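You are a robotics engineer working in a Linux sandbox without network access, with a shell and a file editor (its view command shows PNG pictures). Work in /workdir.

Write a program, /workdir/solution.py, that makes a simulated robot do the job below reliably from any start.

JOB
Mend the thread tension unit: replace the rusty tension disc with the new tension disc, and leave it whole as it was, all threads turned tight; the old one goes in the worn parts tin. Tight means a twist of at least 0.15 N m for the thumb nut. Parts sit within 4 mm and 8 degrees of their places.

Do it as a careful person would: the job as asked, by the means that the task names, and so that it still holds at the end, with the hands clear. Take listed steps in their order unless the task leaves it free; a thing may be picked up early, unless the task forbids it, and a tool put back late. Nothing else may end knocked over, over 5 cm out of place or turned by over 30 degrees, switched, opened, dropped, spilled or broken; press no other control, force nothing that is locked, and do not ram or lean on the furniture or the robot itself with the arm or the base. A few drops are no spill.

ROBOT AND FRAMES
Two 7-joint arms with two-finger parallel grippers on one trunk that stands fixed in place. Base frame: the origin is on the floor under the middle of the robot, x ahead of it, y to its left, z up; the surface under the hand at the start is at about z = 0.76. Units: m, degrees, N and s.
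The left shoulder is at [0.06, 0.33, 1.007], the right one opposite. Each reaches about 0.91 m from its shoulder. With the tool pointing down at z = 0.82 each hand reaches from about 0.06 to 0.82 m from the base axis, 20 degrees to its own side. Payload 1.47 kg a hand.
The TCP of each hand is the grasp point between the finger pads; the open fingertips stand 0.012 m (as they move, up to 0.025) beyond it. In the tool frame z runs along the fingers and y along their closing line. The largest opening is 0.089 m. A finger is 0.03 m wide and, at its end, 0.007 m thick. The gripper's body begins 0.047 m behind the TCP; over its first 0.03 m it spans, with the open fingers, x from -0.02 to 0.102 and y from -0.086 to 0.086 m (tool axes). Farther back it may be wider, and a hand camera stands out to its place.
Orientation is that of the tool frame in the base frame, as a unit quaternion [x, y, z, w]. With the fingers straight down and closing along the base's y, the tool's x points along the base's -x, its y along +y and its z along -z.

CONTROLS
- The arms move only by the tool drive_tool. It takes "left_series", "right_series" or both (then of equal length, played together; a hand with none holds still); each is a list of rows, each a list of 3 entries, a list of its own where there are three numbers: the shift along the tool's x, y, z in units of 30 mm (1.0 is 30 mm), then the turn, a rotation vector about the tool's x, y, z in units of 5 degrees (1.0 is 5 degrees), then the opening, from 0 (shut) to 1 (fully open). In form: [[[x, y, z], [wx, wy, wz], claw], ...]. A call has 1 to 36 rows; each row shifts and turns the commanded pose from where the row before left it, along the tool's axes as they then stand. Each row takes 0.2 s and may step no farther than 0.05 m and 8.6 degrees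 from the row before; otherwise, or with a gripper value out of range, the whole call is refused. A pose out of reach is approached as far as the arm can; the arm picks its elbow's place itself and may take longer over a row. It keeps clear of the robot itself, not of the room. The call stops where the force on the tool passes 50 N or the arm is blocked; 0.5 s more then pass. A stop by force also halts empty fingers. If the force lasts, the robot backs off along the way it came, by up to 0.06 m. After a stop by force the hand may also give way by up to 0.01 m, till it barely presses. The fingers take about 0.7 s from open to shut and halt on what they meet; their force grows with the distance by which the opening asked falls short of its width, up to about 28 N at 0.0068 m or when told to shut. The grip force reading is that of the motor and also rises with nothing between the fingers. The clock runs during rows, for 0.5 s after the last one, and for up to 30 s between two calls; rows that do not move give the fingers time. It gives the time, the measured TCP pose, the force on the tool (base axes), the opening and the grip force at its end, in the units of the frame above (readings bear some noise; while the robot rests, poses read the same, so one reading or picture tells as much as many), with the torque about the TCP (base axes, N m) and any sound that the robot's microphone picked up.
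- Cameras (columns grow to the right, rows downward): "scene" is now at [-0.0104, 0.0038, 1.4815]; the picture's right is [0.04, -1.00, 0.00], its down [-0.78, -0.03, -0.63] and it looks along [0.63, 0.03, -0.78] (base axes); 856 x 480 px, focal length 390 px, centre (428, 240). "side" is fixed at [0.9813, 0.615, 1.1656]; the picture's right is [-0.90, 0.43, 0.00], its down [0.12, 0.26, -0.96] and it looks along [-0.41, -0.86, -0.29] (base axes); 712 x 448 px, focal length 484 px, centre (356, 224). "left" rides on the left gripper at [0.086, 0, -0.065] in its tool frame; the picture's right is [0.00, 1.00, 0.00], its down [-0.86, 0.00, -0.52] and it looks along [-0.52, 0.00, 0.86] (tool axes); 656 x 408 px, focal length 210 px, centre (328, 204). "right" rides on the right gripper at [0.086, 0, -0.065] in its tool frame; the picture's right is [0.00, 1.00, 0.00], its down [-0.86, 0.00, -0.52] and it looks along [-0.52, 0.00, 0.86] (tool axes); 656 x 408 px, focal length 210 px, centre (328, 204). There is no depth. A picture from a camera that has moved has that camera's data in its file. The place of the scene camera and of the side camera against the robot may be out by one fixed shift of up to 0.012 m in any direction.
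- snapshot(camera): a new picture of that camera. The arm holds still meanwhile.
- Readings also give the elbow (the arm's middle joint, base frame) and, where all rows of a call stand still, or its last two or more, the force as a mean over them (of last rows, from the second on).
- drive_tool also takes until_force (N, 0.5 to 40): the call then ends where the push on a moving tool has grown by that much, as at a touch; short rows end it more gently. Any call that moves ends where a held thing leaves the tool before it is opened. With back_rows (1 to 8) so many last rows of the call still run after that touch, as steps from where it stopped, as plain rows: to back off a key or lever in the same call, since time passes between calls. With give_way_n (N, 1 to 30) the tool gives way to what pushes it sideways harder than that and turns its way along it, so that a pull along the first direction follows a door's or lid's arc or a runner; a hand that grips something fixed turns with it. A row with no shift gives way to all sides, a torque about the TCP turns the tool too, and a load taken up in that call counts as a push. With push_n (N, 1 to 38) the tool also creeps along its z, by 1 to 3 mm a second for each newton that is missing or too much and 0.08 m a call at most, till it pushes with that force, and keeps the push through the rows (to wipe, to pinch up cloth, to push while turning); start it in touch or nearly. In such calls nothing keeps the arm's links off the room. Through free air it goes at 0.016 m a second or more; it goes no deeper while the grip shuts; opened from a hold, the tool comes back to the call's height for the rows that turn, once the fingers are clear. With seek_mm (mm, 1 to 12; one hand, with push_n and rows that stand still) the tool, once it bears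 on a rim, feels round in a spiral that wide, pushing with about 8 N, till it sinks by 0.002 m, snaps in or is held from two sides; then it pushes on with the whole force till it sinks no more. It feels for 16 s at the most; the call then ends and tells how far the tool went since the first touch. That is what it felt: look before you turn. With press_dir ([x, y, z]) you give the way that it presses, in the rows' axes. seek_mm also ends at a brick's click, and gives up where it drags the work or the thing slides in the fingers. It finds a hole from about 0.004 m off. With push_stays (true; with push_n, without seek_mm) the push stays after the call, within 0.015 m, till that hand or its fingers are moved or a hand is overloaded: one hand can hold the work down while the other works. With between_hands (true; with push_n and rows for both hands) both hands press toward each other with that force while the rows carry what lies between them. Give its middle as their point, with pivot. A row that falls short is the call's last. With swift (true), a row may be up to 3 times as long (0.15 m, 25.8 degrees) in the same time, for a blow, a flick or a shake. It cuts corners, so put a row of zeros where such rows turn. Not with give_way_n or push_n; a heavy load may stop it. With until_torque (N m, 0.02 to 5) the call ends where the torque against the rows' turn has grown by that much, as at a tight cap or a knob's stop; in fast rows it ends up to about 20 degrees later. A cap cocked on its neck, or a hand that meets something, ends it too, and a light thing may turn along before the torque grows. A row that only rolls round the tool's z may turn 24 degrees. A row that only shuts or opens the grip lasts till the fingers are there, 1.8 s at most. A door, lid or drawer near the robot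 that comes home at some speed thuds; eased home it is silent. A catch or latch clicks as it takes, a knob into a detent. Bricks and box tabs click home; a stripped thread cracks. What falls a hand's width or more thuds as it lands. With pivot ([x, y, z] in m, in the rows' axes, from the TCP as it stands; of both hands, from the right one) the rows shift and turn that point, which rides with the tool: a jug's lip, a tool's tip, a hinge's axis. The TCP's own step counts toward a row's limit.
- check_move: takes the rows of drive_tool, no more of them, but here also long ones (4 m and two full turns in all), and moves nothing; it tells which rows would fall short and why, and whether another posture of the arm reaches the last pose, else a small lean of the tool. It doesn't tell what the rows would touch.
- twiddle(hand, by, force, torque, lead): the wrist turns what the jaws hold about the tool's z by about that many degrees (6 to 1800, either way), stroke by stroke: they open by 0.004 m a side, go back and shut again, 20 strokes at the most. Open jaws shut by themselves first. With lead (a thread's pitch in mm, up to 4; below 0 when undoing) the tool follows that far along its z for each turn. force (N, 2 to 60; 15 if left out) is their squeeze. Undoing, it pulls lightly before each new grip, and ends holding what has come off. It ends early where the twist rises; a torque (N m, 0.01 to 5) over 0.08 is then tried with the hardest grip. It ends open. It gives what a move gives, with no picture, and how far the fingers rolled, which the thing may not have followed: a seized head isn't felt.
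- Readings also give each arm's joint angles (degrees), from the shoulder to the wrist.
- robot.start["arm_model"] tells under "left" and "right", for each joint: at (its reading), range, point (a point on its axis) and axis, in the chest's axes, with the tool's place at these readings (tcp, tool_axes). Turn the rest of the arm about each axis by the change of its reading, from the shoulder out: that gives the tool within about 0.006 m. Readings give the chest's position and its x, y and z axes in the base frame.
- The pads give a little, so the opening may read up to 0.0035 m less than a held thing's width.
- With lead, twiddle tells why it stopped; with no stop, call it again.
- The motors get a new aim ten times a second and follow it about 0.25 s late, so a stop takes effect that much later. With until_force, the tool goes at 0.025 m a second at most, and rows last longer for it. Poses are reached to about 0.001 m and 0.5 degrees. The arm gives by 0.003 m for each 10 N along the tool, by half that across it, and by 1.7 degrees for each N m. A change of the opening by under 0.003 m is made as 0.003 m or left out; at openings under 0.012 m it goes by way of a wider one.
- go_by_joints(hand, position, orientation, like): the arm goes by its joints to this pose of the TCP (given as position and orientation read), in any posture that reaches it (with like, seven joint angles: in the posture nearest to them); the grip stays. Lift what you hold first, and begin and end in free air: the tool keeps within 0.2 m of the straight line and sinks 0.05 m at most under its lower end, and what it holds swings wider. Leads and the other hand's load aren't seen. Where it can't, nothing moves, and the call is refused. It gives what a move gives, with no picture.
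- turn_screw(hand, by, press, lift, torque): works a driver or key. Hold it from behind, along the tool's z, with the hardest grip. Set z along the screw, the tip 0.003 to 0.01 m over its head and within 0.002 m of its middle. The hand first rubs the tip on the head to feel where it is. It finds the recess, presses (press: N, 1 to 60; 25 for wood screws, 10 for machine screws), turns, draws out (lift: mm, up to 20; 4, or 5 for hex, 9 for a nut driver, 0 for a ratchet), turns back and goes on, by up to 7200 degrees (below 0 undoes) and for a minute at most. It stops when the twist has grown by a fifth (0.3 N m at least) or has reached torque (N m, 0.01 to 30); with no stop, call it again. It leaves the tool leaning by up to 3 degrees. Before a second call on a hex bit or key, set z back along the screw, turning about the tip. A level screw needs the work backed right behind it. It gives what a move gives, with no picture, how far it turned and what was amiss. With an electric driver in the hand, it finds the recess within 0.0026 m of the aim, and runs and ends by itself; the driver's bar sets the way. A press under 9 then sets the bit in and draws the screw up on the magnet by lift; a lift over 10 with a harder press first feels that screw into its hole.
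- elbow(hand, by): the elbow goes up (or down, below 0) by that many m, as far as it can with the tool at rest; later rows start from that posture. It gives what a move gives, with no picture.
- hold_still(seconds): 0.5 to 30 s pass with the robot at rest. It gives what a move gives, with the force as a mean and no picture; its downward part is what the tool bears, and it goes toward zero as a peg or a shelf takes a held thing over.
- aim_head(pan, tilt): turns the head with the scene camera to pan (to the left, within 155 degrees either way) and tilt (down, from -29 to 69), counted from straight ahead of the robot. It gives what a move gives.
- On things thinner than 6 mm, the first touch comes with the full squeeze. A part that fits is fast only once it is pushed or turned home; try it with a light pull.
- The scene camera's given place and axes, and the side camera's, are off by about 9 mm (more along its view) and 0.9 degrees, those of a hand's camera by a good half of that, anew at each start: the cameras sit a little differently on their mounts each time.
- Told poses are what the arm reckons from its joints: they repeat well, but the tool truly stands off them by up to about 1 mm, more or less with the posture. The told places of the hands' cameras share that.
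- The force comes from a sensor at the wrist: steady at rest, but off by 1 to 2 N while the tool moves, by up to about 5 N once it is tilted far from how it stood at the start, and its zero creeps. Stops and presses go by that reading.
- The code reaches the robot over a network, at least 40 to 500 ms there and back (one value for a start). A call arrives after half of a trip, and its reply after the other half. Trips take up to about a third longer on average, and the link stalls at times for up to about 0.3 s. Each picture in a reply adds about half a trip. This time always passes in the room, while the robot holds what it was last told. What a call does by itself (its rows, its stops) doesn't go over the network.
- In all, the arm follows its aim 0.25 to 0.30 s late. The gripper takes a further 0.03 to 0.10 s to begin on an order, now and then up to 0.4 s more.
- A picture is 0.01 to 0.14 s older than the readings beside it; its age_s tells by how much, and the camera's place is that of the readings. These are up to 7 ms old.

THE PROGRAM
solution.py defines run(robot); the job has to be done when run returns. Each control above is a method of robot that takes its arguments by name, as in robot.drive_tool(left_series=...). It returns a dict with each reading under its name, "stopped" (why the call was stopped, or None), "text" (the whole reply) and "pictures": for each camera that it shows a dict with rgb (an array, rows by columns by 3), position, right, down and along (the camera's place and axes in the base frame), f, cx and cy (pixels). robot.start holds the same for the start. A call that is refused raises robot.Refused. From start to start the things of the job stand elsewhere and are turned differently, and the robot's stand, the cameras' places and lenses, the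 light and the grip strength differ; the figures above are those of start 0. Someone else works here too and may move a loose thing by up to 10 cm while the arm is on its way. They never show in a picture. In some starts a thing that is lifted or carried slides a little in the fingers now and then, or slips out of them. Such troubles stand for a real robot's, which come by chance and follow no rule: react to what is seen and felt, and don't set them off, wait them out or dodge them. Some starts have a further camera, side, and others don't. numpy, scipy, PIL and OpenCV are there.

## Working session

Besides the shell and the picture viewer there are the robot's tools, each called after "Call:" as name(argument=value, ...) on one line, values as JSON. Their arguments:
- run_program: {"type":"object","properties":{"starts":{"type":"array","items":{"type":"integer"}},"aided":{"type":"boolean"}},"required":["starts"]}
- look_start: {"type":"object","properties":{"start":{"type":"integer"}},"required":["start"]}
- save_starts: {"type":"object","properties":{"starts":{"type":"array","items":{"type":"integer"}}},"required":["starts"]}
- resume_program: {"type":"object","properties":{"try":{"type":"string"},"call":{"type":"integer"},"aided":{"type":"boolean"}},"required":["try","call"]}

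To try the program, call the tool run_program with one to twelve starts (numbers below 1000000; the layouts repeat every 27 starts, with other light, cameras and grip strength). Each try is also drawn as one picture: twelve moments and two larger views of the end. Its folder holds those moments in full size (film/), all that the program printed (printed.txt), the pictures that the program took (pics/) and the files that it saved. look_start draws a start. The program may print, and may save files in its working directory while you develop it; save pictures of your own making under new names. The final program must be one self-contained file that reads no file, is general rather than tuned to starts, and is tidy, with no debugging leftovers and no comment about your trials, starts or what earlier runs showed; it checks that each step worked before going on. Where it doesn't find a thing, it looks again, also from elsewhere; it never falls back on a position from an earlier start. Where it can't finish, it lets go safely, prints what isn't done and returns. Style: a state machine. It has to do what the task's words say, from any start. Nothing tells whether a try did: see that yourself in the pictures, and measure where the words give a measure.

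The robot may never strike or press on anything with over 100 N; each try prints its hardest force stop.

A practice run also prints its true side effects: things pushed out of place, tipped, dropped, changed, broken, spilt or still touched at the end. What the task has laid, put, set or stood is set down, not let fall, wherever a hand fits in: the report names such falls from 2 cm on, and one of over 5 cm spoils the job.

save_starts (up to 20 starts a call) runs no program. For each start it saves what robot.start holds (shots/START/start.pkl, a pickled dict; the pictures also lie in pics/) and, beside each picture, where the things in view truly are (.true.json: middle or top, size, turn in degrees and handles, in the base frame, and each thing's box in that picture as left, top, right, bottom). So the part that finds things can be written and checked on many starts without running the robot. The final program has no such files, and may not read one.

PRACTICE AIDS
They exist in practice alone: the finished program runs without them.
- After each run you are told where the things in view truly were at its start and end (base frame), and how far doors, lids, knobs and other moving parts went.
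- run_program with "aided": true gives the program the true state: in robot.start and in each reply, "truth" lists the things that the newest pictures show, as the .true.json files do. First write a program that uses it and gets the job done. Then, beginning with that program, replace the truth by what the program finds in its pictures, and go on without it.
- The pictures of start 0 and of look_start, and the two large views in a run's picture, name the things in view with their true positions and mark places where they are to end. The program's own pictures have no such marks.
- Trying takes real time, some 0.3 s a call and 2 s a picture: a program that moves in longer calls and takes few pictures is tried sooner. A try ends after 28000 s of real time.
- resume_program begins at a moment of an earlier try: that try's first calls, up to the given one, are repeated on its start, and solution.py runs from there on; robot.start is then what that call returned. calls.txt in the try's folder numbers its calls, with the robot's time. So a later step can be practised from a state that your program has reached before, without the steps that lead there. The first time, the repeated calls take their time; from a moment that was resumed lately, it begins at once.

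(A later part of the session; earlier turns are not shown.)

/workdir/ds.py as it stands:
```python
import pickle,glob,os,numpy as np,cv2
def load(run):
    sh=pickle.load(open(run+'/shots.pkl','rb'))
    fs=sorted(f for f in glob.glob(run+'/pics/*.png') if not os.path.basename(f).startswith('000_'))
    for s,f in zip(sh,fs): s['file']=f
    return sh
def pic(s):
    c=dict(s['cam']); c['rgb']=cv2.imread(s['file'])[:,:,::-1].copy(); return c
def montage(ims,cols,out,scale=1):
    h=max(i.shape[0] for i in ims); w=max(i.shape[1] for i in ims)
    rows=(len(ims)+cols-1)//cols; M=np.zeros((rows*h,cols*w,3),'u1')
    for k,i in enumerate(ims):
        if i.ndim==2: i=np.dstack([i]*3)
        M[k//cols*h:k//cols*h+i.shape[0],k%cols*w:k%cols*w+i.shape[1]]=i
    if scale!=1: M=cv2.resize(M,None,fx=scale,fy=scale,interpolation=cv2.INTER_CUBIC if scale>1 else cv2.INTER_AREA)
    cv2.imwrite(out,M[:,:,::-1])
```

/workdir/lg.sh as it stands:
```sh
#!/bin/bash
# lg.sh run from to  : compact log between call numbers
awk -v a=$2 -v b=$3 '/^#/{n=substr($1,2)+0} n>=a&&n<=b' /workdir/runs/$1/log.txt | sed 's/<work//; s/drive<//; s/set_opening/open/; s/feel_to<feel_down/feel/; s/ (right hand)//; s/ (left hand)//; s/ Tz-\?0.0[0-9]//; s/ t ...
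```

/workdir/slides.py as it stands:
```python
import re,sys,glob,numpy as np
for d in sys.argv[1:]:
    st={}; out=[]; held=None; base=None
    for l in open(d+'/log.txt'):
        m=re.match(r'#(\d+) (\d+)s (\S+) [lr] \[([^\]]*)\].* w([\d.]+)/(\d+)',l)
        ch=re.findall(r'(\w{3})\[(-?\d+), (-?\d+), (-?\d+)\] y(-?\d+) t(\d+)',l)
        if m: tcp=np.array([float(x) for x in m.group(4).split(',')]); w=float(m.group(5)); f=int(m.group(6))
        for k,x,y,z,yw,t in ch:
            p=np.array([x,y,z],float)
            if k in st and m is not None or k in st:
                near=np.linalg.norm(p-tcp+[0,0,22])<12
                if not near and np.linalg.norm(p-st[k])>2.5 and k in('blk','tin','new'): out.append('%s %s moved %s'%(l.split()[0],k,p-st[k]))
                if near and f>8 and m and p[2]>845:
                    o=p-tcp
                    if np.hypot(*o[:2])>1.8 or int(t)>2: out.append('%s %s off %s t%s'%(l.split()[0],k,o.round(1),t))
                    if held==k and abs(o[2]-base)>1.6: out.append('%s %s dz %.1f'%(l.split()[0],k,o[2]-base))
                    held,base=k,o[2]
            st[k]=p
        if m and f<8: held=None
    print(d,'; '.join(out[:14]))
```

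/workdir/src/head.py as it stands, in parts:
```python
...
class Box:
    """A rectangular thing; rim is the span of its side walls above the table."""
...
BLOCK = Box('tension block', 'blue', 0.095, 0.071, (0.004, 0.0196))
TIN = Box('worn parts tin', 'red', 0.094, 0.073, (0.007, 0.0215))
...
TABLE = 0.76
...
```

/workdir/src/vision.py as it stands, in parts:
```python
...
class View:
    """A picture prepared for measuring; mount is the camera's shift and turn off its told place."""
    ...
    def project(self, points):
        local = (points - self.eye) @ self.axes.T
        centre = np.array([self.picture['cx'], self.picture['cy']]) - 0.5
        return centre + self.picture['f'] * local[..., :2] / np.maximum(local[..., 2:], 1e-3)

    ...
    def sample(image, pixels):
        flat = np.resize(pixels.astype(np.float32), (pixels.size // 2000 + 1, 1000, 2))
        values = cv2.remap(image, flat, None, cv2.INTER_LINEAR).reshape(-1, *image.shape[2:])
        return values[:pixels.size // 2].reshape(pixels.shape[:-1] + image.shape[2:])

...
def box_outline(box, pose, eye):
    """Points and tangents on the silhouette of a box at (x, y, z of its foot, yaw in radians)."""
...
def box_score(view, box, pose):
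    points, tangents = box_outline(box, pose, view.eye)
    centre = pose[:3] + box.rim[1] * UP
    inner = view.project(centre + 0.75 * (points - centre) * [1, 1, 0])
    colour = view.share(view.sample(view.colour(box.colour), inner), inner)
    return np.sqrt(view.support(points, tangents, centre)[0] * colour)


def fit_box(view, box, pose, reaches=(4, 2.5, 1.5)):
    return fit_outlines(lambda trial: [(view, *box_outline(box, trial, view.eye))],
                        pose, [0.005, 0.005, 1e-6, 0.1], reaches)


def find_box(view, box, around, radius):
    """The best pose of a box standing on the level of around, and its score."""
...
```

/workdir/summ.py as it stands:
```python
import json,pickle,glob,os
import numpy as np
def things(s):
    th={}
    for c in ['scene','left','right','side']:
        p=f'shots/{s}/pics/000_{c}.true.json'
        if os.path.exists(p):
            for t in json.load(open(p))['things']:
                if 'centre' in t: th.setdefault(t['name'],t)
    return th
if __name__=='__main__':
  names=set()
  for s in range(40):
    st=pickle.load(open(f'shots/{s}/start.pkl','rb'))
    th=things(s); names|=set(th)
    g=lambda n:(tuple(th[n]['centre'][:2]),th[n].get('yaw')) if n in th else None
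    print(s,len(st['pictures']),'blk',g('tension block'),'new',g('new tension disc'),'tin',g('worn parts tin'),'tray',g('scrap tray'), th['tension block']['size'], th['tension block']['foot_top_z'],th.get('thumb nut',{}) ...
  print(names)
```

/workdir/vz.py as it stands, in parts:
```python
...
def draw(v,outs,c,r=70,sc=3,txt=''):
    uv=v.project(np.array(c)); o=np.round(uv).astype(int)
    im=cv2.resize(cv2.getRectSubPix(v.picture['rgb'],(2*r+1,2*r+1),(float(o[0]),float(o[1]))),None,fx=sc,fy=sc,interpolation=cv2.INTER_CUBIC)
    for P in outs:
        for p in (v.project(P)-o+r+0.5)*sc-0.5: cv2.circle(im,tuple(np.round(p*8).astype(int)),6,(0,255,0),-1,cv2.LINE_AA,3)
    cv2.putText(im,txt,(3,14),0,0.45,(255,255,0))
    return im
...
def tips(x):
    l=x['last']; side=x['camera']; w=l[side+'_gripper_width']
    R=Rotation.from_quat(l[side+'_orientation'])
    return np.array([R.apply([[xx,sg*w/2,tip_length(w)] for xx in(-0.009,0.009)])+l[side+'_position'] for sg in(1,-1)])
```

```bash
cd /workdir; grep -h "drive<thread_on" runs/017_start*/log.txt | sed 's/drive<thread_on<fit<work//' | cut -c1-330; echo; grep -h "drive<fit<go" runs/013_start*/log.txt | cut -c1-300 | head -20; echo; ./lg.sh 017_start17 88 94 260; grep -n "STOP.*50\|passed\|over " runs/017_start18/log.txt | grep -v hover | cut -c1-300
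```

```text
#336 483s  r [577.9, -60.2, 826.4] ln0.5,0.4 yw-56 j-111 F[0.2, -0.5, 0.3] Tz-0.01 w32.0/28 the right tool went since the first touch: [-0.0006, -0.0006, -0.0204] STOP 3 (right hand): it sank and bears again, or is held from two sides cup[579, -62, 803] y-116 t1
#160 261s  r [730.1, -165.1, 856.7] ln0.1,-0.3 yw18 j-162 F[-0.3, -0.6, 0.7] Tz-0.01 w24.8/28 the right tool went since the first touch: [0.0007, 0.0005, 0.0001] STOP 3 (right hand): it sank and bears again, or is held from two sides nut[730, -165, 836] y3 t0
#139 228s  l [678.3, 69.0, 849.0] ln0.3,0.0 yw56 j-110 F[-0.2, -0.1, 0.7] Tz0.00 w30.8/28 the left tool went since the first touch: [-0.0006, 0.0, -0.0125] stops so far: 1, the hardest at 50 N STOP 3 (left hand): it sank and bears again, or is held from two sides cup[679, 70, 823] y-51 t0
#158 251s  l [678.9, 69.4, 849.0] ln-0.6,-0.3 yw55 j-110 F[-0.5, -0.4, 0.6] Tz0.00 w30.8/27 the left tool went since the first touch: [-0.0001, -0.0007, -0.013] stops so far: 1, the hardest at 50 N STOP 3 (left hand): it sank and bears again, or is held from two sides cup[679, 70, 823] y-51 t1
#229 346s  l [678.3, 70.2, 857.6] ln-0.3,-0.0 yw-49 j136 F[-0.8, -0.5, 1.2] Tz0.02 w24.8/28 the left tool went since the first touch: [-0.0004, 0.0022, -0.0036] stops so far: 1, the hardest at 50 N STOP 3 (left hand): it sank and bears again, or is held from two sides nut[679, 70, 836] y-92 t0
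#157 242s  r [609.6, -140.9, 855.0] ln-0.6,0.1 yw30 j-154 F[0.3, 0.3, 0.6] Tz-0.03 w25.2/28 the right tool went since the first touch: [-0.0016, -0.0013, -0.0038] STOP 3 (right hand): it sank and bears again, or is held from two sides blk[609, -141, 796] y-61 t0 cup[609, -141, 803] y-56 t0 nut[609, -141, 836] y36 t0
#148 248s  r [617.2, -69.8, 826.4] ln-0.0,-0.3 yw-66 j-111 F[-0.5, 0.0, 0.8] Tz0.00 w31.7/28 the right tool went since the first touch: [-0.0022, 0.0023, -0.0336] STOP 3 (right hand): it sank and bears again, or is held from two sides cup[617, -71, 803] y3 t0
#173 288s  r [709.5, -168.2, 857.7] ln0.7,0.3 yw-29 j-148 F[1.9, 0.8, -0.3] Tz0.02 w24.8/28 the right tool went since the first touch: [-0.0007, -0.0002, 0.0003] STOP 3 (right hand): it sank and bears again, or is held from two sides nut[709, -168, 837] y17 t1
#174 258s  l [639.0, -17.5, 846.2] ln-0.1,-0.0 yw38 j-111 F[-0.1, 0.1, 0.1] Tz0.01 w31.0/28 the left tool went since the first touch: [-0.0006, 0.0001, -0.0121] STOP 3 (left hand): it sank and bears again, or is held from two sides cup[640, -17, 823] y-127 t0
#193 280s  l [639.8, -17.3, 846.8] ln0.2,-0.2 yw39 j-110 F[-0.5, 0.4, -0.2] Tz0.01 w31.0/28 the left tool went since the first touch: [0.0005, 0.0015, -0.0125] STOP 3 (left hand): it sank and bears again, or is held from two sides cup[640, -16, 824] y-126 t0
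#230 342s  l [638.8, -16.7, 856.2] ln0.1,-0.1 yw-63 j134 F[-0.8, 3.1, 4.2] Tz0.04 w25.2/28 the left tool went since the first touch: [-0.0011, 0.0003, -0.0003] blk[639, -16, 796] y-124 t0 new[639, -16, 795] y-44 t0 cup[639, -16, 803] y-126 t0 spr[639, -17, 812] y-126 t0 nut[639, -16, 836] y170 t0
#118 198s  r [613.1, -73.1, 826.9] ln0.2,-0.5 yw-52 j-115 F[0.2, -0.4, 0.1] Tz-0.01 w31.7/28 the right tool went since the first touch: [-0.0007, 0.0011, -0.0206] STOP 3 (right hand): it sank and bears again, or is held from two sides cup[614, -75, 803] y-105 t0

#132 191s drive<fit<go r [587.3, -109.2, 816.8] ln0.1,0.2 yw-6 j-114 F[0.4, 0.8, 1.2] Tz0.02 w39.5/28 the right tool went since the first touch: [-0.0004, -0.0009, 0.0] STOP 3 (right hand): it sank and bears again, or is held from two sides new[587, -109, 795] y-138 t0
#152 215s drive<fit<go r [588.4, -108.5, 826.0] ln-0.0,-0.2 yw-6 j-115 F[-0.5, 0.1, 1.0] Tz0.01 w30.7/28 the right tool went since the first touch: [-0.0003, -0.0002, -0.0206] STOP 3 (right hand): it sank and bears again, or is held from two sides new[588, -108, 795] y-138 t0 cup[588, -108, 803] y-1
#134 184s drive<fit<go r [643.7, -74.8, 817.3] ln0.4,0.5 yw-17 j-155 F[-0.8, 0.4, 1.5] Tz0.00 w40.0/28 the right tool went since the first touch: [-0.0011, -0.0008, 0.0001] STOP 3 (right hand): it sank and bears again, or is held from two sides blk[643, -74, 796] y-134 t0 new[643, -75, 795] y-81 t1
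#154 220s drive<fit<go r [643.0, -74.6, 826.2] ln-0.2,-1.0 yw-17 j-152 F[-2.4, -2.7, 4.8] Tz0.03 w31.0/28 the right tool went since the first touch: [-0.0008, 0.0, -0.0001] blk[642, -76, 796] y-134 t0 new[642, -75, 795] y-81 t1 cup[642, -75, 803] y-124 t1
#192 260s drive<fit<go r [640.5, -76.1, 855.8] ln0.4,-0.2 yw-19 j-150 F[0.0, 0.7, 0.7] Tz0.01 w25.2/28 the right tool went since the first touch: [-0.0016, -0.0001, 0.0001] STOP 3 (right hand): it sank and bears again, or is held from two sides blk[641, -77, 796] y-135 t0 new[641, -77, 795] y-81 t0 
#146 210s drive<fit<go r [629.5, -171.5, 816.5] ln0.1,0.1 yw-91 j-61 F[-0.4, -0.5, 0.6] Tz-0.01 w39.1/28 the right tool went since the first touch: [-0.0006, -0.0003, -0.0234] STOP 3 (right hand): it sank and bears again, or is held from two sides new[630, -172, 795] y46 t0
#166 237s drive<fit<go r [628.5, -171.6, 826.1] ln0.2,-0.4 yw-90 j-62 F[0.1, -0.4, -0.1] Tz-0.01 w30.7/28 the right tool went since the first touch: [-0.001, 0.0008, -0.0205] STOP 3 (right hand): it sank and bears again, or is held from two sides new[630, -171, 795] y46 t0 cup[629, -171, 803] y-136 
#204 290s drive<fit<go r [624.3, -173.3, 856.3] ln0.1,0.1 yw-7 j-144 F[-0.6, -0.8, 6.7] Tz0.01 w25.2/28 the right tool went since the first touch: [-0.0064, -0.0021, -0.0004] blk[623, -174, 796] y-137 t0 new[624, -174, 795] y48 t0 cup[623, -174, 803] y-134 t0 spr[625, -175, 812] y-134 t0 nut[623, -1
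#136 217s drive<fit<go r [711.9, -125.1, 818.9] ln-0.1,-0.5 yw-13 j-125 F[-1.9, -6.7, 3.8] Tz0.01 w38.4/27 the right tool went since the first touch: [-0.0018, -0.0016, 0.0012] blk[712, -125, 796] y-127 t0 new[712, -125, 795] y-156 t2
#156 244s drive<fit<go r [711.5, -126.3, 846.9] ln0.6,0.5 yw-13 j-125 F[1.7, -0.2, 0.2] Tz0.01 w31.6/28 the right tool went since the first touch: [-0.0009, -0.0012, 0.0] STOP 3 (right hand): it sank and bears again, or is held from two sides cup[711, -126, 823] y-127 t1
#162 256s drive<fit<go r [712.1, -125.8, 826.1] ln0.2,0.1 yw-13 j-125 F[0.5, 0.8, 0.6] Tz0.00 w31.6/28 the right tool went since the first touch: [0.0002, -0.0008, -0.0206] STOP 3 (right hand): it sank and bears again, or is held from two sides cup[712, -125, 803] y-127 t0
#200 300s drive<fit<go r [711.4, -125.7, 856.6] ln0.3,0.0 yw14 j-152 F[1.5, 0.4, 0.3] Tz0.01 w25.6/28 the right tool went since the first touch: [-0.001, -0.0005, -0.0026] STOP 3 (right hand): it sank and bears again, or is held from two sides nut[711, -125, 836] y-50 t0
#132 227s drive<fit<go r [626.8, 43.4, 817.0] ln-0.2,-0.1 yw-2 j-158 F[0.1, -0.9, 0.3] Tz0.00 w38.4/28 the right tool went since the first touch: [-0.0001, 0.0009, -0.0234] STOP 3 (right hand): it sank and bears again, or is held from two sides new[627, 44, 795] y103 t0
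#152 254s drive<fit<go r [626.5, 43.0, 846.6] ln0.2,0.2 yw-2 j-156 F[0.8, -0.8, -0.3] Tz0.00 w31.9/28 the right tool went since the first touch: [-0.0007, -0.0005, -0.0123] STOP 3 (right hand): it sank and bears again, or is held from two sides cup[627, 43, 824] y-89 t0
#194 313s drive<fit<go r [627.2, 43.3, 856.2] ln0.1,-0.6 yw-11 j-146 F[2.2, 0.0, -0.2] Tz0.00 w25.3/28 the right tool went since the first touch: [-0.0011, -0.0002, -0.003] STOP 3 (right hand): it sank and bears again, or is held from two sides nut[627, 43, 836] y-18 t0
#134 196s drive<fit<go l [710.8, 80.4, 816.9] ln0.0,-0.2 yw24 j-141 F[0.1, -0.5, 0.1] Tz0.00 w39.3/27 the left tool went since the first touch: [-0.0001, 0.0008, -0.0234] STOP 3 (left hand): it sank and bears again, or is held from two sides new[711, 80, 795] y-20 t0
#154 221s drive<fit<go l [709.2, 79.4, 826.7] ln0.5,0.3 yw24 j-140 F[0.0, -0.2, 0.3] Tz0.00 w32.0/28 the left tool went since the first touch: [0.0001, -0.0008, -0.0206] STOP 3 (left hand): it sank and bears again, or is held from two sides new[711, 80, 795] y-20 t0 cup[711, 80, 803] y-97 t0
#192 264s drive<fit<go l [710.4, 80.0, 856.8] ln-0.7,-0.1 yw-45 j139 F[-0.8, 1.2, 0.3] Tz0.00 w25.2/28 the left tool went since the first touch: [0.0001, 0.0006, -0.0028] STOP 3 (left hand): it sank and bears again, or is held from two sides cup[711, 80, 803] y-96 t0 nut[710, 80, 836] y-115 t0
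#130 183s drive<fit<go r [703.3, -280.8, 817.9] ln0.2,-0.2 yw-97 j-72 F[-1.0, 0.2, 0.4] Tz0.01 w40.0/28 the right tool went since the first touch: [-0.0001, -0.0008, -0.0233] STOP 3 (right hand): it sank and bears again, or is held from two sides new[704, -281, 795] y-81 t0
#150 208s drive<fit<go r [701.4, -281.0, 825.9] ln0.4,0.2 yw-97 j-72 F[-0.9, -0.2, 1.1] Tz0.01 w31.7/28 the right tool went since the first touch: [-0.002, -0.0004, 0.0001] STOP 3 (right hand): it sank and bears again, or is held from two sides blk[702, -281, 796] y-43 t0 new[702, -282, 795] y-81 t1

#88 160s move<go<hover<discard r [859.3, -291.7, 873.0] ln19.4,7.2 yw-160 j-29 F[0.1, 0.1, -0.2] w39.6/28 right hand out of reach, approached as far as the arm can: row 1 (row 1: the arm is stretched; short by 0.031 m and 5.0 degrees) old[867, -289, 853] y177 
#89 161s move<go<hover<discard r [860.0, -293.8, 873.3] ln19.7,6.9 yw-160 j-28 F[0.0, -0.1, -0.3] w39.6/28 right hand out of reach, approached as far as the arm can: row 1 (row 1: the arm is stretched; short by 0.031 m and 5.0 degrees) old[868, -291, 853] y177
#90 162s move<go<hover<discard r [861.4, -294.9, 873.1] ln19.9,7.1 yw-161 j-28 F[-0.1, 0.1, 0.2] w39.6/28 right hand out of reach, approached as far as the arm can: row 1 (row 1: the arm is stretched; short by 0.031 m and 5.0 degrees) old[869, -292, 853] y176 
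#91 164s move<go<hover<discard r [862.6, -296.0, 871.9] ln20.2,6.8 yw-161 j-27 F[0.2, 0.0, -0.2] w39.6/27 right hand out of reach, approached as far as the arm can: row 1 (row 1: the arm is stretched; short by 0.03 m and 5.0 degrees) old[871, -293, 852] y176 t
#92 165s move<go<hover<discard r [865.0, -298.2, 872.5] ln20.8,6.7 yw-162 j-27 F[0.2, -0.1, -0.1] w39.6/28 right hand out of reach, approached as far as the arm can: row 1 (row 1: the arm is stretched; short by 0.029 m and 5.0 degrees) old[873, -295, 852] y175
#93 166s move<go<hover<discard r [865.7, -300.3, 872.2] ln20.9,6.6 yw-162 j-26 F[-0.1, 0.0, -0.1] w39.6/28 right hand out of reach, approached as far as the arm can: row 1 (row 1: the arm is stretched; short by 0.029 m and 5.0 degrees) old[874, -298, 852] y175
#94 168s move<go<hover<discard r [867.0, -300.9, 872.9] ln21.3,6.8 yw-163 j-26 F[0.0, -0.1, -0.1] w39.6/27 right hand out of reach, approached as far as the arm can: row 1 (row 1: the arm is stretched; short by 0.029 m and 5.0 degrees) old[876, -298, 853] y174
118:#105 178s drive<set_opening<pick<work l [649.1, -57.8, 788.2] ln-0.0,0.1 yw20 j-134 F[-0.3, 0.1, 0.9] Tz-0.01 w39.6/28 stops so far: 1, the hardest at 50 N STOP 1 (left hand): the force on the tool passed its limit at 50 N (the readings are from after the stop) 
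```

```bash
cd /workdir; ./lg.sh 017_start18 16 18; ./lg.sh 017_start18 74 86 200; ./lg.sh 017_start18 99 112 200;  echo; ./lg.sh 017_start23 84 104 200
```

```text
#16 21s open<feel_top<measure l [679.6, 68.2, 879.3] ln0.2,-0.2 yw-38 j142 F[-0.2, 0.1, 0.1] w0.0/22  
#17 23s feel<feel_top<measure l [679.9, 67.9, 863.1] ln0.1,-0.0 yw-38 j141 F[-0.1, 0.2, 0.9] w0.0/23 STOP 7: force 
#18 24s feel<feel_top<measure l [679.8, 67.9, 863.1] ln0.2,-0.2 yw-38 j141 F[-0.1, 0.1, 0.4] w0.0/23 STOP 2: force 
#74 134s open<let_go<recover l [678.0, 68.1, 837.7] ln-0.1,0.1 yw61 j-109 F[-0.1, -0.1, 0.2] w42.8/0  
#75 135s lift<rise<lift_clear<let_go l [679.5, 67.6, 873.7] ln-0.1,0.1 yw61 j-108 F[-0.1, 0.2, 0.0] w42.8/0  
#76 136s move<go<hover_over_stud<take_off l [679.5, 67.9, 876.2] ln-0.1,0.1 yw59 j-110 F[-0.2, 0.2, 0.2] w42.8/0  
#77 snap 12 left look<hover_over_stud<take_off 
   box tension block [0.6781 0.0688 0.7611 2.2644] 0.8142151062567995
#78 139s feel_to<descend<take_off l [679.1, 68.7, 828.3] ln-0.1,0.1 yw59 j-110 F[-0.3, 0.0, 0.3] w42.8/0  
#79 141s open<take_off l [679.0, 68.8, 828.3] ln-0.1,0.1 yw59 j-110 F[-0.3, -0.1, 0.3] w31.2/28  
#80 142s lift<shed_old_disc<take_off l [678.7, 69.3, 838.3] ln-0.1,0.1 yw59 j-110 F[-0.2, -0.1, -0.1] w31.2/27  cup[679, 70, 813] y-48
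#81 snap 13 left look<shed_old_disc<take_off 
#82 144s lift<rise<lift_clear<take_off l [679.4, 69.3, 874.5] ln-0.1,0.1 yw59 j-110 F[-0.2, 0.2, -0.1] w31.2/28  cup[680, 70, 849] y-48
#83 146s move<go<hover<put_aside l [572.7, 235.5, 874.1] ln-0.1,-0.2 yw60 j-122 F[-0.1, -0.1, 0.0] w31.2/28  cup[573, 236, 849] y-47
#84 snap 14 left look<put_aside 
#85 148s move<go<set_down<put_aside l [572.5, 236.6, 818.1] ln-0.0,-0.2 yw60 j-126 F[-0.3, 0.2, -0.1] w31.2/28  cup[573, 237, 793] y-47
#86 150s feel<set_down<put_aside l [573.1, 236.0, 788.9] ln0.0,-0.3 yw60 j-128 F[-0.1, 0.0, 0.4] w31.2/28 STOP 10: force cup[574, 237, 764] y-47
#99 171s lift<rise<lift_clear<let_go l [555.1, 114.2, 873.6] ln-0.0,0.1 yw30 j-136 F[-0.1, 0.2, 0.7] w46.0/0  
#100 snap 17 left look<discard 
   box worn parts tin [0.5599 0.1148 0.7611 1.7555] 0.7743270348638266
#101 173s move<go<hover<pick l [645.0, -59.9, 874.9] ln-0.0,0.2 yw20 j-132 F[-0.7, 0.1, 0.8] w54.8/0  
#102 snap 18 left look<pick 
   part new disc [(array([ 0.6493, -0.0577,  0.7651]), 0.8070745733683463)]
#103 174s move<go<pick l [650.2, -57.4, 822.6] ln-0.0,0.1 yw20 j-133 F[-0.3, 0.1, 0.3] w54.8/0  
#104 177s feel_to<descend<pick l [649.4, -57.9, 787.9] ln-0.0,0.1 yw20 j-134 F[-0.4, 0.1, 0.3] w54.8/0  
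#105 178s open<pick l [649.1, -57.8, 788.2] ln-0.0,0.1 yw20 j-134 F[-0.3, 0.1, 0.9] w39.6/28 stops so far: 1, the hardest at 50 N STOP 1: the force on the tool passed its limit at 50 N (the readings a
#106 180s lift<rise<lift_clear<pick l [649.4, -57.8, 873.5] ln0.1,0.1 yw20 j-132 F[-0.2, -0.2, -0.1] w0.0/22 stops so far: 1, the hardest at 50 N new[649, -52, 764] y-132
#107 181s open<let_go<recover l [649.1, -58.3, 874.3] ln0.1,0.1 yw20 j-132 F[-0.3, -0.2, 0.3] w51.2/0 stops so far: 1, the hardest at 50 N 
#108 184s move<go<views_round<search l [624.9, -40.9, 951.0] ln-0.1,0.1 yw-57 j140 F[-0.4, -0.2, 0.2] w51.2/0 stops so far: 1, the hardest at 50 N 
#109 snap 19 left look<views_round<search 
   part new disc [(array([ 0.6477, -0.0534,  0.7651]), 0.9064691036908898)]
#110 186s move<go<hover<search l [647.8, -53.1, 873.4] ln-0.2,-0.1 yw-60 j139 F[0.0, -0.3, 0.3] w51.2/0 stops so far: 1, the hardest at 50 N 
#111 snap 20 left look<search 
   part new disc [(array([ 0.6481, -0.0534,  0.7651]), 0.9105042370785466)]
#112 188s move<go<hover<pick l [647.6, -53.6, 874.2] ln-0.3,-0.2 yw-60 j139 F[-0.2, 0.0, 0.2] w55.2/0 stops so far: 1, the hardest at 50 N 

#84 153s lift<rise<lift_clear<take_off r [652.3, -53.1, 873.4] ln-0.0,0.2 yw-71 j-106 F[0.4, 0.2, 0.1] w32.0/28  cup[653, -54, 849] y-159
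#85 155s move<go<hover<put_aside r [612.1, -246.1, 872.7] ln0.1,-0.1 yw-70 j-129 F[0.3, -0.1, 0.4] w31.6/28  cup[613, -247, 848] y-153
#86 snap 15 right look<put_aside 
#87 157s move<go<set_down<put_aside r [612.9, -246.7, 818.1] ln0.2,0.0 yw-70 j-131 F[0.3, -0.2, 0.6] w31.6/28  cup[613, -248, 793] y-153
#88 159s feel<set_down<put_aside r [612.7, -246.4, 788.7] ln0.1,-0.1 yw-70 j-132 F[0.3, -0.4, 1.1] w31.6/28 STOP 10: force cup[613, -247, 764] y-153
#89 161s open<let_go<put_aside r [612.7, -246.3, 788.7] ln0.1,-0.1 yw-70 j-132 F[0.4, -0.1, 0.7] w43.6/0  
#90 162s lift<rise<lift_clear<let_go r [612.5, -245.9, 873.4] ln0.2,0.0 yw-70 j-128 F[0.7, 0.0, 0.6] w43.6/0  
#91 164s move<go<hover_over_stud<take_off r [651.9, -53.8, 875.1] ln0.0,0.0 yw-72 j-105 F[0.7, -0.2, 0.4] w51.6/0  
#92 snap 16 right look<hover_over_stud<take_off 
   box tension block [ 0.6515 -0.0536  0.76    0.3525] 0.8879265418996974
#93 168s feel_to<descend<take_off r [652.0, -53.7, 817.3] ln0.0,0.3 yw-71 j-106 F[0.5, 0.0, 0.7] w51.6/0  
#94 170s open<take_off r [652.1, -53.5, 817.6] ln0.1,0.2 yw-71 j-106 F[0.3, -0.2, 3.1] w40.0/28  old[653, -54, 795] y-158 t1
#95 173s lift<rise<lift_clear<take_off r [651.7, -54.0, 873.3] ln0.1,0.2 yw-71 j-105 F[0.5, -0.4, 0.2] w40.0/27  old[652, -55, 851] y-158 t1
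#96 177s move<go<hover<discard r [615.6, 102.3, 873.9] ln3.9,6.9 yw60 j131 F[0.5, -0.4, 0.2] w39.6/27  old[617, 106, 852] y-21 t8
#97 snap 17 right look<discard old[618, 105, 851] y-22 t8
   box worn parts tin [0.6218 0.1103 0.76   2.1962] 0.530502105450571
#98 178s move<go<set_down<discard r [621.2, 107.5, 821.3] ln3.9,6.9 yw60 j131 F[0.4, -0.4, 0.1] w39.6/26  old[623, 112, 799] y-22 t8
#99 181s feel<set_down<discard r [620.6, 107.9, 792.0] ln3.9,7.0 yw60 j131 F[0.5, -0.4, 0.2] w39.6/26 STOP 9: force old[623, 112, 770] y-21 t2
#100 182s open<let_go<discard r [620.7, 108.1, 792.3] ln3.9,6.9 yw60 j131 F[0.4, -0.3, 0.5] w46.8/0  old[622, 112, 768] y-21
#101 184s lift<rise<lift_clear<let_go r [621.1, 107.4, 873.3] ln4.0,6.9 yw60 j134 F[0.4, -0.2, 0.5] w46.8/0  
#102 snap 18 right look<discard 
   box worn parts tin None 0.0
#103 186s move<go<hover<pick r [622.3, 98.0, 873.3] ln0.1,8.0 yw90 j103 F[0.6, -0.3, 0.5] w55.6/0  
#104 snap 19 right look<pick 
   part rusty disc [(array([0.6219, 0.1173, 0.76  ]), 0.8859584713844346)]
```

```bash
cd /workdir; cat > t_tin2.py <<'E'
exec(open('/workdir/vz.py').read())
ims=[]
sh=load('/workdir/runs/017_start17'); v=View(pic(sh[0])); T=sh[-1]['truth']
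b,sb=find_box(v,BLOCK,np.array([0.6,0,TABLE]),0.4); t,st=find_box(v,TIN,b[:3],0.45); print(b,t,st)
e=b[:2]-T['blk']['centre'][:2]; t2,s2=find_box(v,TIN,np.r_[T['tin']['centre'][:2]+e,TABLE],0.05); print(t2,s2)
ims.append(draw(v,[box_outline(TIN,t,v.eye)[0],box_outline(TIN,t2,v.eye)[0]],(t[:3]+t2[:3])/2,100,2))
sh=load('/workdir/runs/017_start23')
for x in [x for x in sh if 'discard' in x['tag']][:3]:
    v=View(pic(x),fingertips=tips(x)); ims.append(draw(v,[],x['truth']['tin']['centre'],100,2))
montage(ims,4,'/workdir/pics/a.png')
E
python3 t_tin2.py
```

```text
[ 0.63852064 -0.14103708  0.76        1.53459626] [ 1.00520414 -0.35557312  0.76        3.00255963] 0.737709949503472
[0.62035976 0.00215619 0.76       0.70091696] 0.525851854152391
```

View /workdir/pics/a.png

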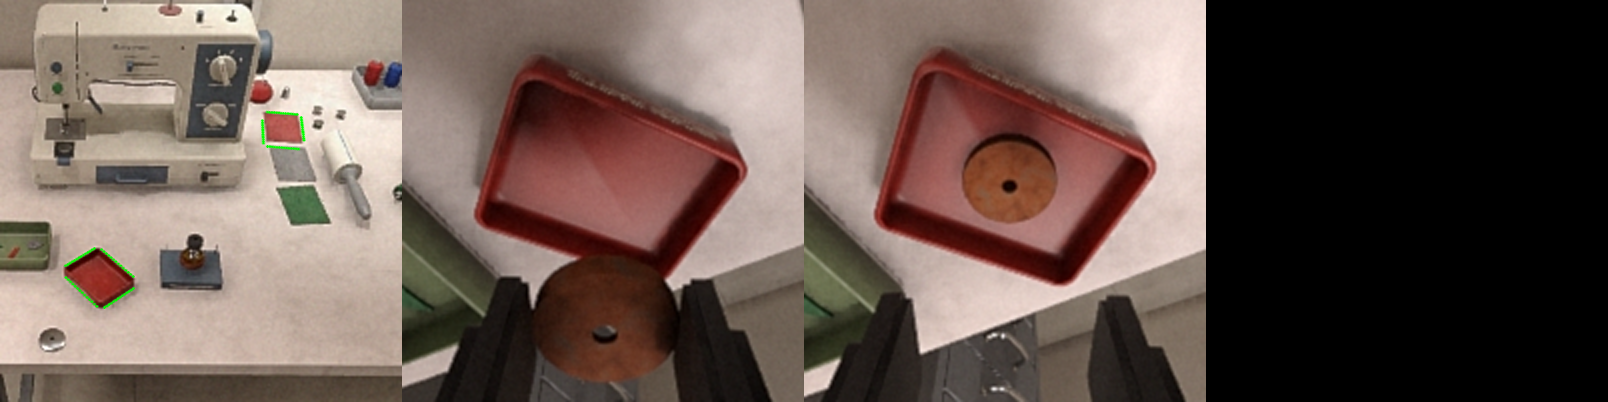

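```bash
cd /workdir; grep "^#105" runs/017_start18/log.txt | cut -c150-500; grep -n "105\b" runs/017_start18/calls.txt | head -3| cut -c1-300; ./lg.sh 017_start18 68 74 200; echo; grep "<hover<\|hover_over\|<measure\|withdraw" runs/017_start21/log.txt | grep -v snap | sed 's/drive<move<go<//; s/<work//' | cut -c1-125
```

```text
t 50 N STOP 1 (left hand): the force on the tool passed its limit at 50 N (the readings are from after the stop) 
105:105 177.9 s drive_tool
#68 snap 10 left look<hover_over_stud<take_off 
   box tension block [0.6799 0.0681 0.7611 2.2663] 0.8076410075794317
#69 129s feel_to<descend<take_off l [679.3, 67.8, 826.8] ln-0.1,0.1 yw61 j-109 F[-0.1, 0.2, 0.3] w42.8/0  
#70 130s open<take_off l [679.7, 67.6, 827.1] ln0.1,0.1 yw61 j-109 F[1.0, -0.4, 0.2] w31.6/28  cup[680, 69, 803] y-50 old[680, 69, 795] y-50
#71 131s lift<shed_old_disc<take_off l [679.4, 67.6, 837.8] ln0.1,0.1 yw61 j-109 F[-0.3, 0.1, 0.2] w31.6/0  cup[681, 69, 803] y-49 old[681, 69, 795] y-49
#72 snap 11 left look<shed_old_disc<take_off 
#73 132s lift<rise<lift_clear<take_off l [678.1, 68.1, 837.7] ln-0.1,0.2 yw61 j-109 F[-4.5, 1.4, 0.2] w6.0/28 STOP 3: force blk[679, 70, 796] y-51 cup[679, 70, 803] y-49 old[679, 70, 795] y-49
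#74 134s open<let_go<recover l [678.0, 68.1, 837.7] ln-0.1,0.1 yw61 j-109 F[-0.1, -0.1, 0.2] w42.8/0  

#5 12s measure r [568.8, -102.2, 979.7] ln-0.1,0.1 yw-10 j-163 F[0.0, -0.2, 0.9] Tz0.00 w50.2/0  
#7 14s measure r [618.4, -69.1, 891.4] ln0.1,-0.2 yw-62 j-116 F[-0.1, 0.1, 0.0] Tz0.00 w50.2/0  
#9 17s measure r [618.1, -68.7, 889.7] ln-0.2,-0.2 yw-153 j-30 F[-0.2, 0.1, 0.1] Tz-0.01 w50.2/0  
#11 19s measure r [618.5, -69.3, 889.5] ln0.0,-0.2 yw117 j57 F[-0.2, 0.0, 0.1] Tz0.00 w50.2/0  
#13 21s measure r [618.1, -69.0, 889.9] ln0.1,0.3 yw29 j143 F[0.0, 0.2, 0.0] Tz0.00 w50.2/0  
#15 23s feel_top<measure r [619.2, -69.1, 878.9] ln0.1,0.1 yw29 j143 F[-0.1, 0.0, 0.0] Tz0.00 w0.0/23  
#16 24s drive<set_opening<feel_top<measure r [619.2, -69.1, 879.0] ln0.1,0.1 yw29 j143 F[-0.1, -0.1, -0.1] Tz0.00 w0.0/23  
#17 26s drive<feel_to<feel_down<feel_top<measure r [619.3, -69.5, 862.3] ln-0.0,0.1 yw29 j142 F[0.0, -0.1, 0.6] Tz0.01 w0.0/2
#18 27s drive<feel_to<feel_down<feel_top<measure r [619.2, -69.5, 862.3] ln-0.0,0.1 yw29 j142 F[-0.3, -0.1, 0.5] Tz0.01 w0.0/
#19 28s drive<lift<feel_top<measure r [618.9, -69.2, 873.2] ln-0.0,0.1 yw29 j143 F[-0.1, 0.0, -0.2] Tz0.00 w0.0/23  
#20 30s hover_over_stud<reach_nut r [619.2, -69.5, 875.1] ln0.1,0.1 yw28 j144 F[0.1, 0.0, -0.2] Tz-0.01 w37.0/0  
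#50 100s hover<put_aside r [522.8, -6.5, 873.2] ln0.1,0.2 yw-30 j-141 F[-0.5, 0.1, 0.1] Tz-0.01 w25.1/28  nut[523, -7, 853] y
#56 109s hover_over_stud<take_off r [617.8, -68.9, 876.4] ln-0.0,0.2 yw-70 j-111 F[-0.1, 0.0, -0.3] Tz0.00 w25.1/0  
#61 120s hover<put_aside r [679.9, -171.2, 872.9] ln0.0,-0.2 yw90 j74 F[-0.1, -0.2, -0.3] Tz0.00 w13.5/19  spr[680, -172, 850
#67 131s hover_over_stud<take_off r [617.5, -70.8, 874.5] ln0.0,-0.3 yw-75 j-106 F[0.0, 0.1, 0.0] Tz0.00 w41.9/0 heard: click
#74 144s hover<put_aside r [607.5, -191.5, 873.6] ln-0.4,0.4 yw90 j66 F[0.1, 0.3, 0.0] Tz0.01 w31.4/28  cup[607, -192, 850] y
#80 153s hover_over_stud<take_off r [617.9, -70.6, 875.2] ln0.2,-0.2 yw-82 j-98 F[0.3, -0.4, 0.2] Tz0.00 w51.2/0  
#85 164s hover<discard r [442.9, 98.5, 873.5] ln0.0,0.0 yw-90 j-69 F[0.3, -0.1, -0.2] Tz0.00 w39.9/28  old[443, 98, 852] y-15
#92 174s hover<pick r [500.8, -102.9, 873.1] ln-0.2,0.2 yw-50 j-127 F[-0.2, 0.2, -0.2] Tz0.00 w56.1/0  
#98 182s hover_over_stud<fit r [617.7, -70.1, 874.8] ln0.1,-0.1 yw-69 j-110 F[-0.3, 0.1, -0.6] Tz-0.03 w38.3/28  new[617, -70
#119 205s hover_over_stud<fit r [618.4, -72.1, 875.3] ln0.0,0.0 yw-68 j-110 F[0.0, -0.1, 0.1] Tz0.00 w38.3/28  new[618, -72, 
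#137 227s hover<pick r [607.0, -192.9, 873.1] ln0.0,0.1 yw-50 j-137 F[0.1, -0.2, 0.1] Tz0.01 w46.9/0  
#143 235s hover_over_stud<fit r [618.2, -70.7, 874.4] ln0.0,0.3 yw-66 j-111 F[-0.1, 0.2, -0.1] Tz0.00 w31.7/28  cup[618, -71,
#151 254s hover<pick r [679.4, -170.3, 873.0] ln-0.1,0.1 yw90 j76 F[0.3, 0.2, 0.3] Tz0.00 w29.7/0  
#157 264s hover_over_stud<fit r [619.9, -73.3, 875.5] ln0.1,0.2 yw-74 j-103 F[-0.2, 0.1, 0.0] Tz0.00 w13.9/19 heard: click sp
#163 273s hover<pick r [522.5, -5.4, 873.0] ln0.3,-0.2 yw-70 j-96 F[-0.2, 0.5, 0.1] Tz0.00 w39.9/0  
#169 282s hover_over_stud<fit r [617.1, -70.0, 874.8] ln0.1,-0.1 yw-26 j-146 F[-0.1, 0.0, -0.1] Tz0.00 w25.1/28  nut[617, -71
#178 297s hover_over_stud<reach_nut r [617.8, -71.7, 875.9] ln0.1,-0.0 yw-40 j-126 F[-0.1, 0.2, 0.1] Tz0.00 w37.3/0  
#206 406s hover_over_stud<inspect r [618.9, -72.5, 875.2] ln-0.1,-0.2 yw113 j67 F[-0.1, 0.1, -0.1] Tz0.00 w50.2/0  
#213 414s drive<lift<withdraw<inspect r [617.7, -73.8, 873.3] ln-0.2,-0.0 yw113 j67 F[0.1, 0.0, -0.2] Tz0.00 w0.0/22  
#214 415s drive<move<withdraw<inspect r [511.3, -122.9, 1010.5] ln0.3,0.2 yw113 j72 F[-0.2, 0.2, -0.2] Tz0.00 w0.0/23  
```

View /workdir/runs/017_start21/film.png

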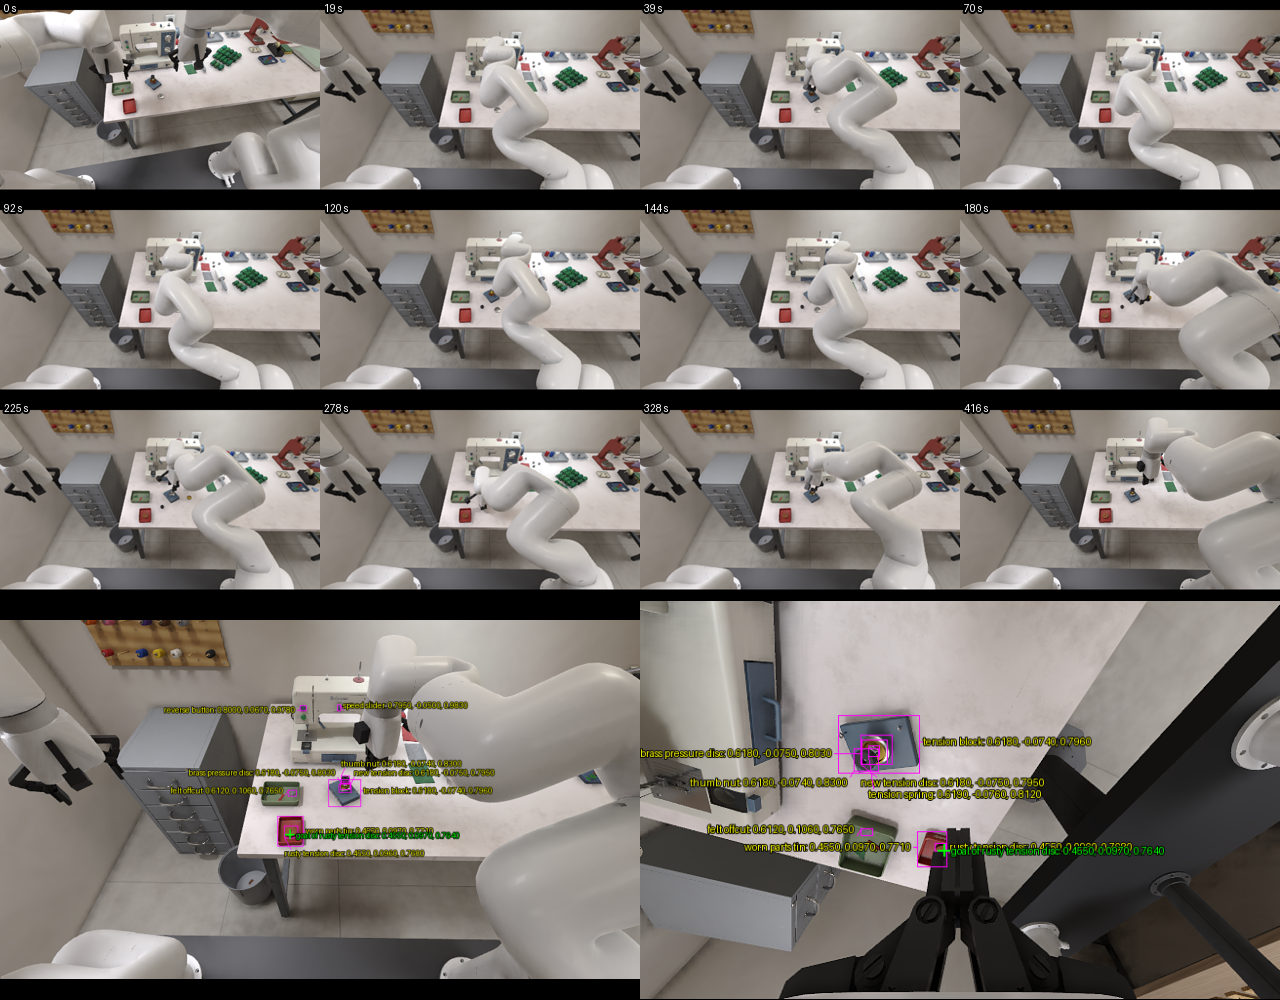

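```bash
cd /workdir; cat > t_tin3.py <<'E'
exec(open('/workdir/vz.py').read())
from summ import things
import glob
def wall(v,pose):
    P,_=box_outline(Box('','',0.090,0.069,(0.013,0.013)),pose,v.eye); px=v.project(P)
    return np.percentile(v.sample(v.shade,px),[25,50]), np.median(-np.diff(v.sample(v.tone,px),axis=1),0)
def floor(v,pose):
    P,_=box_outline(Box('','',0.05,0.035,(0.004,0.004)),pose,v.eye); px=v.project(P)
    h=-np.diff(v.sample(v.tone,px),axis=1)
    return np.median(v.sample(v.shade,px)), np.percentile(h[:,0],[10,90]), np.percentile(h[:,1],[10,90])
A=[];F=[];H=[]
for r in sorted(glob.glob('runs/01[367]_start*')):
    s=int(r.split('start')[1]); sh=load(r); v=View(pic(sh[0])); T=sh[-1]['truth']; T0=things(s)
    b,sb=find_box(v,BLOCK,np.array([0.6,0,TABLE]),0.4); e=b[:2]-T0['tension block']['centre'][:2]
    t=fit_box(v,TIN,np.r_[T['tin']['centre'][:2]+e,TABLE,np.radians(T['tin']['yaw'])]); A.append(np.hstack([*wall(v,t),*floor(v,t),box_score(v,TIN,t)]))
    f,sf=find_box(v,TIN,np.r_[0.95,-0.35,TABLE],0.15)
    if f is not None and sf>0.4: F.append(np.hstack([*wall(v,f),*floor(v,f),sf]))
    for x in sh[1:]:
        l=x['last']; tcp=np.array(l[x['camera']+'_position']); T=x['truth'].get('tin')
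        if T and np.hypot(*(T['centre']-tcp)[:2])<0.04 and l[x['camera']+'_gripper_force']>8:
            v=View(pic(x),fingertips=tips(x)); t=fit_box(v,TIN,np.r_[T['centre'][:2],TABLE,np.radians(T['yaw'])],(8,5,3,2,1.5)); H.append(np.hstack([*wall(v,t),*floor(v,t),box_score(v,TIN,t)]))
np.set_printoptions(precision=2,suppress=True,linewidth=200)
print('wall25 wall50 hueR hueG | floor shade, r10 r90 g10 g90 score')
for n,X in(('scene',A),('felt',F),('hand',H)): print(n,len(X)); print(np.percentile(X,[0,50,100],axis=0))
E
python3 t_tin3.py; python3 -c "
from summ import *
import re
for s in range(27):
    th=things(s); 
    d=[t for n,t in th.items() if n in('stitch length dial','stitch pattern dial','sewing machine','power switch')]
    if not d: print(s,'?'); continue
    x={'stitch length dial':0,'stitch pattern dial':0,'sewing machine':-0.056,'power switch':0.039}[d[0]['name']]+d[0]['centre'][0]
    print(s,[round(x-th[n]['centre'][0],3) for n in('tension block','new tension disc','worn parts tin') if n in th],end='; ')
"
```

```text
wall25 wall50 hueR hueG | floor shade, r10 r90 g10 g90 score
scene 26
[[-1.89 -1.46  0.4   0.02 -0.99  0.6   0.83  0.02  0.06  0.5 ]
 [-1.58 -1.17  0.74  0.09 -0.81  0.73  0.91  0.05  0.1   0.8 ]
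 [-1.11 -0.71  0.96  0.12 -0.7   0.92  1.05  0.1   0.14  0.9 ]]
felt 25
[[-0.55 -0.4   0.01 -0.04 -0.57  0.06  0.54 -0.06 -0.04  0.42]
 [-0.43 -0.12  0.12 -0.02 -0.46  0.2   0.57 -0.03  0.    0.63]
 [-0.16  0.06  0.39  0.   -0.35  0.58  0.66  0.01  0.03  0.85]]
hand 22
[[-2.27 -2.19  0.72  0.09 -1.01  0.28  0.66 -0.02  0.05  0.23]
 [-1.99 -1.61  0.9   0.13 -0.82  0.58  0.87  0.04  0.1   0.59]
 [-1.64 -0.92  1.39  0.2  -0.36  0.72  1.11  0.09  0.39  0.8 ]]
0 [0.256, 0.157, 0.32]; 1 ?
2 [0.181, 0.293, 0.311]; 3 ?
4 ?
5 [0.185, 0.338, 0.33]; 6 ?
7 [0.252, 0.303, 0.322]; 8 ?
9 [0.327, 0.205, 0.327]; 10 ?
11 ?
12 [0.185, 0.266, 0.327]; 13 ?
14 ?
15 [0.324, 0.315, 0.299]; 16 ?
17 ?
18 ?
19 ?
20 [0.285, 0.308, 0.315]; 21 ?
22 [0.185, 0.178, 0.316]; 23 ?
24 [0.155, 0.275, 0.318]; 25 ?
26 ?
```

```bash
cd /workdir; grep -h -B2 -A1 "left the tool" runs/017_start*/log.txt | sed 's/<work//; s/drive<//; s/set_opening/open/; s/ (right hand)//; s/ (left hand)//; s/ Tz-\?0.0[0-9]//' | cut -c1-220; grep -c "heard" runs/017_start*/log.txt | tr '\n' ' '; grep -h "heard" runs/017_start*/log.txt | sed 's/.*heard/heard/' | cut -c1-30 | sort | uniq -c; python3 slides.py runs/016* runs/017* | tail -20
```

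```text
#263 381s feel_to<descend<pick r [712.2, -251.5, 786.5] ln-0.2,0.3 yw-60 j-130 F[0.0, -0.3, 0.1] w55.7/0  
#264 383s open<pick r [712.2, -251.6, 786.7] ln-0.1,0.2 yw-60 j-130 F[-0.2, 0.0, -0.1] w39.7/28  
#265 385s lift<rise<lift_clear<pick r [712.2, -251.9, 873.6] ln0.0,0.3 yw-60 j-128 F[0.2, 0.2, -0.1] w0.0/21 STOP 5: the held thing left the tool new[704, -240, 764] y-72 t0
#266 386s open<let_go<recover r [712.2, -252.1, 873.4] ln0.0,0.3 yw-60 j-128 F[0.3, 0.0, -0.3] w51.5/0  
runs/017_start13/log.txt:0 runs/017_start15/log.txt:0 runs/017_start16/log.txt:0 runs/017_start17/log.txt:0 runs/017_start18/log.txt:0 runs/017_start19/log.txt:0 runs/017_start20/log.txt:0 runs/017_start21/log.txt:2 runs/017_start22/log.txt:0 runs/017_start23/log.txt:0 runs/017_start24/log.txt:0 runs/017_start25/log.txt:0       1 heard: click 
      1 heard: click spr[620, -74, 853
runs/016_start10 
runs/016_start12 #61 spr off [ -0.1  -1.9 -22.8] t0; #80 cup off [ -1.1  -2.3 -25. ] t0; #81 cup off [ -0.6  -1.7 -24.8] t0; #123 cup off [ -1.1  -1.5 -24.5] t0
runs/017_start13 #121 new off [  0.8  -1.9 -22.4] t1; #143 new off [ -0.4  -2.  -22.3] t1; #154 new off [  0.2  -2.  -21.6] t0; #155 new off [  0.3  -1.9 -21.8] t0; #176 new off [  0.2  -2.3 -21.4] t0; #177 new off [  1.   -2.  -22.3] t1; #197 new off [  0.5  -2.  -22. ] t1; #198 new off [  0.1  -2.  -22.1] t1; #265 new moved [-8. 13.  0.]; #309 cup off [  0.6  -2.  -22.9] t0; #310 cup off [  0.6  -2.  -23.1] t0; #330 cup off [  0.3  -1.8 -23.5] t0; #331 cup off [  0.2  -2.1 -23.6] t0; #344 spr off [  0.3  -1.9 -22.5] t0
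runs/017_start15 #160 new off [  1.5   1.4 -23.2] t0; #293 new off [  0.2   0.  -22.8] t3; #348 cup off [  2.    1.4 -24.6] t0
runs/017_start16 
runs/017_start17 #87 old off [  7.9   3.1 -20.3] t21; #88 old off [  7.7   2.7 -20. ] t21; #89 old off [  8.    2.8 -20.3] t21; #90 old off [  7.6   2.9 -20.1] t22; #91 old off [  8.4   3.  -19.9] t22; #92 old off [  8.    3.2 -20.5] t23; #93 old off [  8.3   2.3 -20.2] t23; #94 old off [  9.    2.9 -19.9] t23; #95 old off [  8.6   2.3 -19.9] t23; #96 old off [  8.5   2.9 -20.3] t23; #97 old off [  8.8   2.8 -20. ] t24; #98 old off [  8.9   3.1 -19.8] t24; #99 old off [  9.2   3.1 -19.6] t24; #100 old off [  8.7   2.1 -19.2] t24
runs/017_start18 #183 cup off [  1.3   2.2 -24.7] t0; #184 cup off [  2.    2.  -25.2] t0; #212 spr off [  1.2   1.9 -23.7] t0; #213 spr off [  1.6   2.2 -23.5] t0; #215 spr off [  1.1   1.7 -23.5] t0
runs/017_start19 #86 old off [  1.9  -0.6 -20.9] t1; #143 spr off [  1.8  -0.6 -21.8] t0
runs/017_start20 #60 spr off [ -0.4  -1.8 -23.5] t0
runs/017_start21 
runs/017_start22 #104 new off [  1.7  -2.2 -24.1] t0
runs/017_start23 #55 nut dz 2.2; #66 spr off [  0.8  -1.9 -22.4] t0; #96 old off [  1.4   3.7 -21.9] t8
runs/017_start24 #213 spr off [ -1.7   0.6 -22.4] t0
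runs/017_start25 
```

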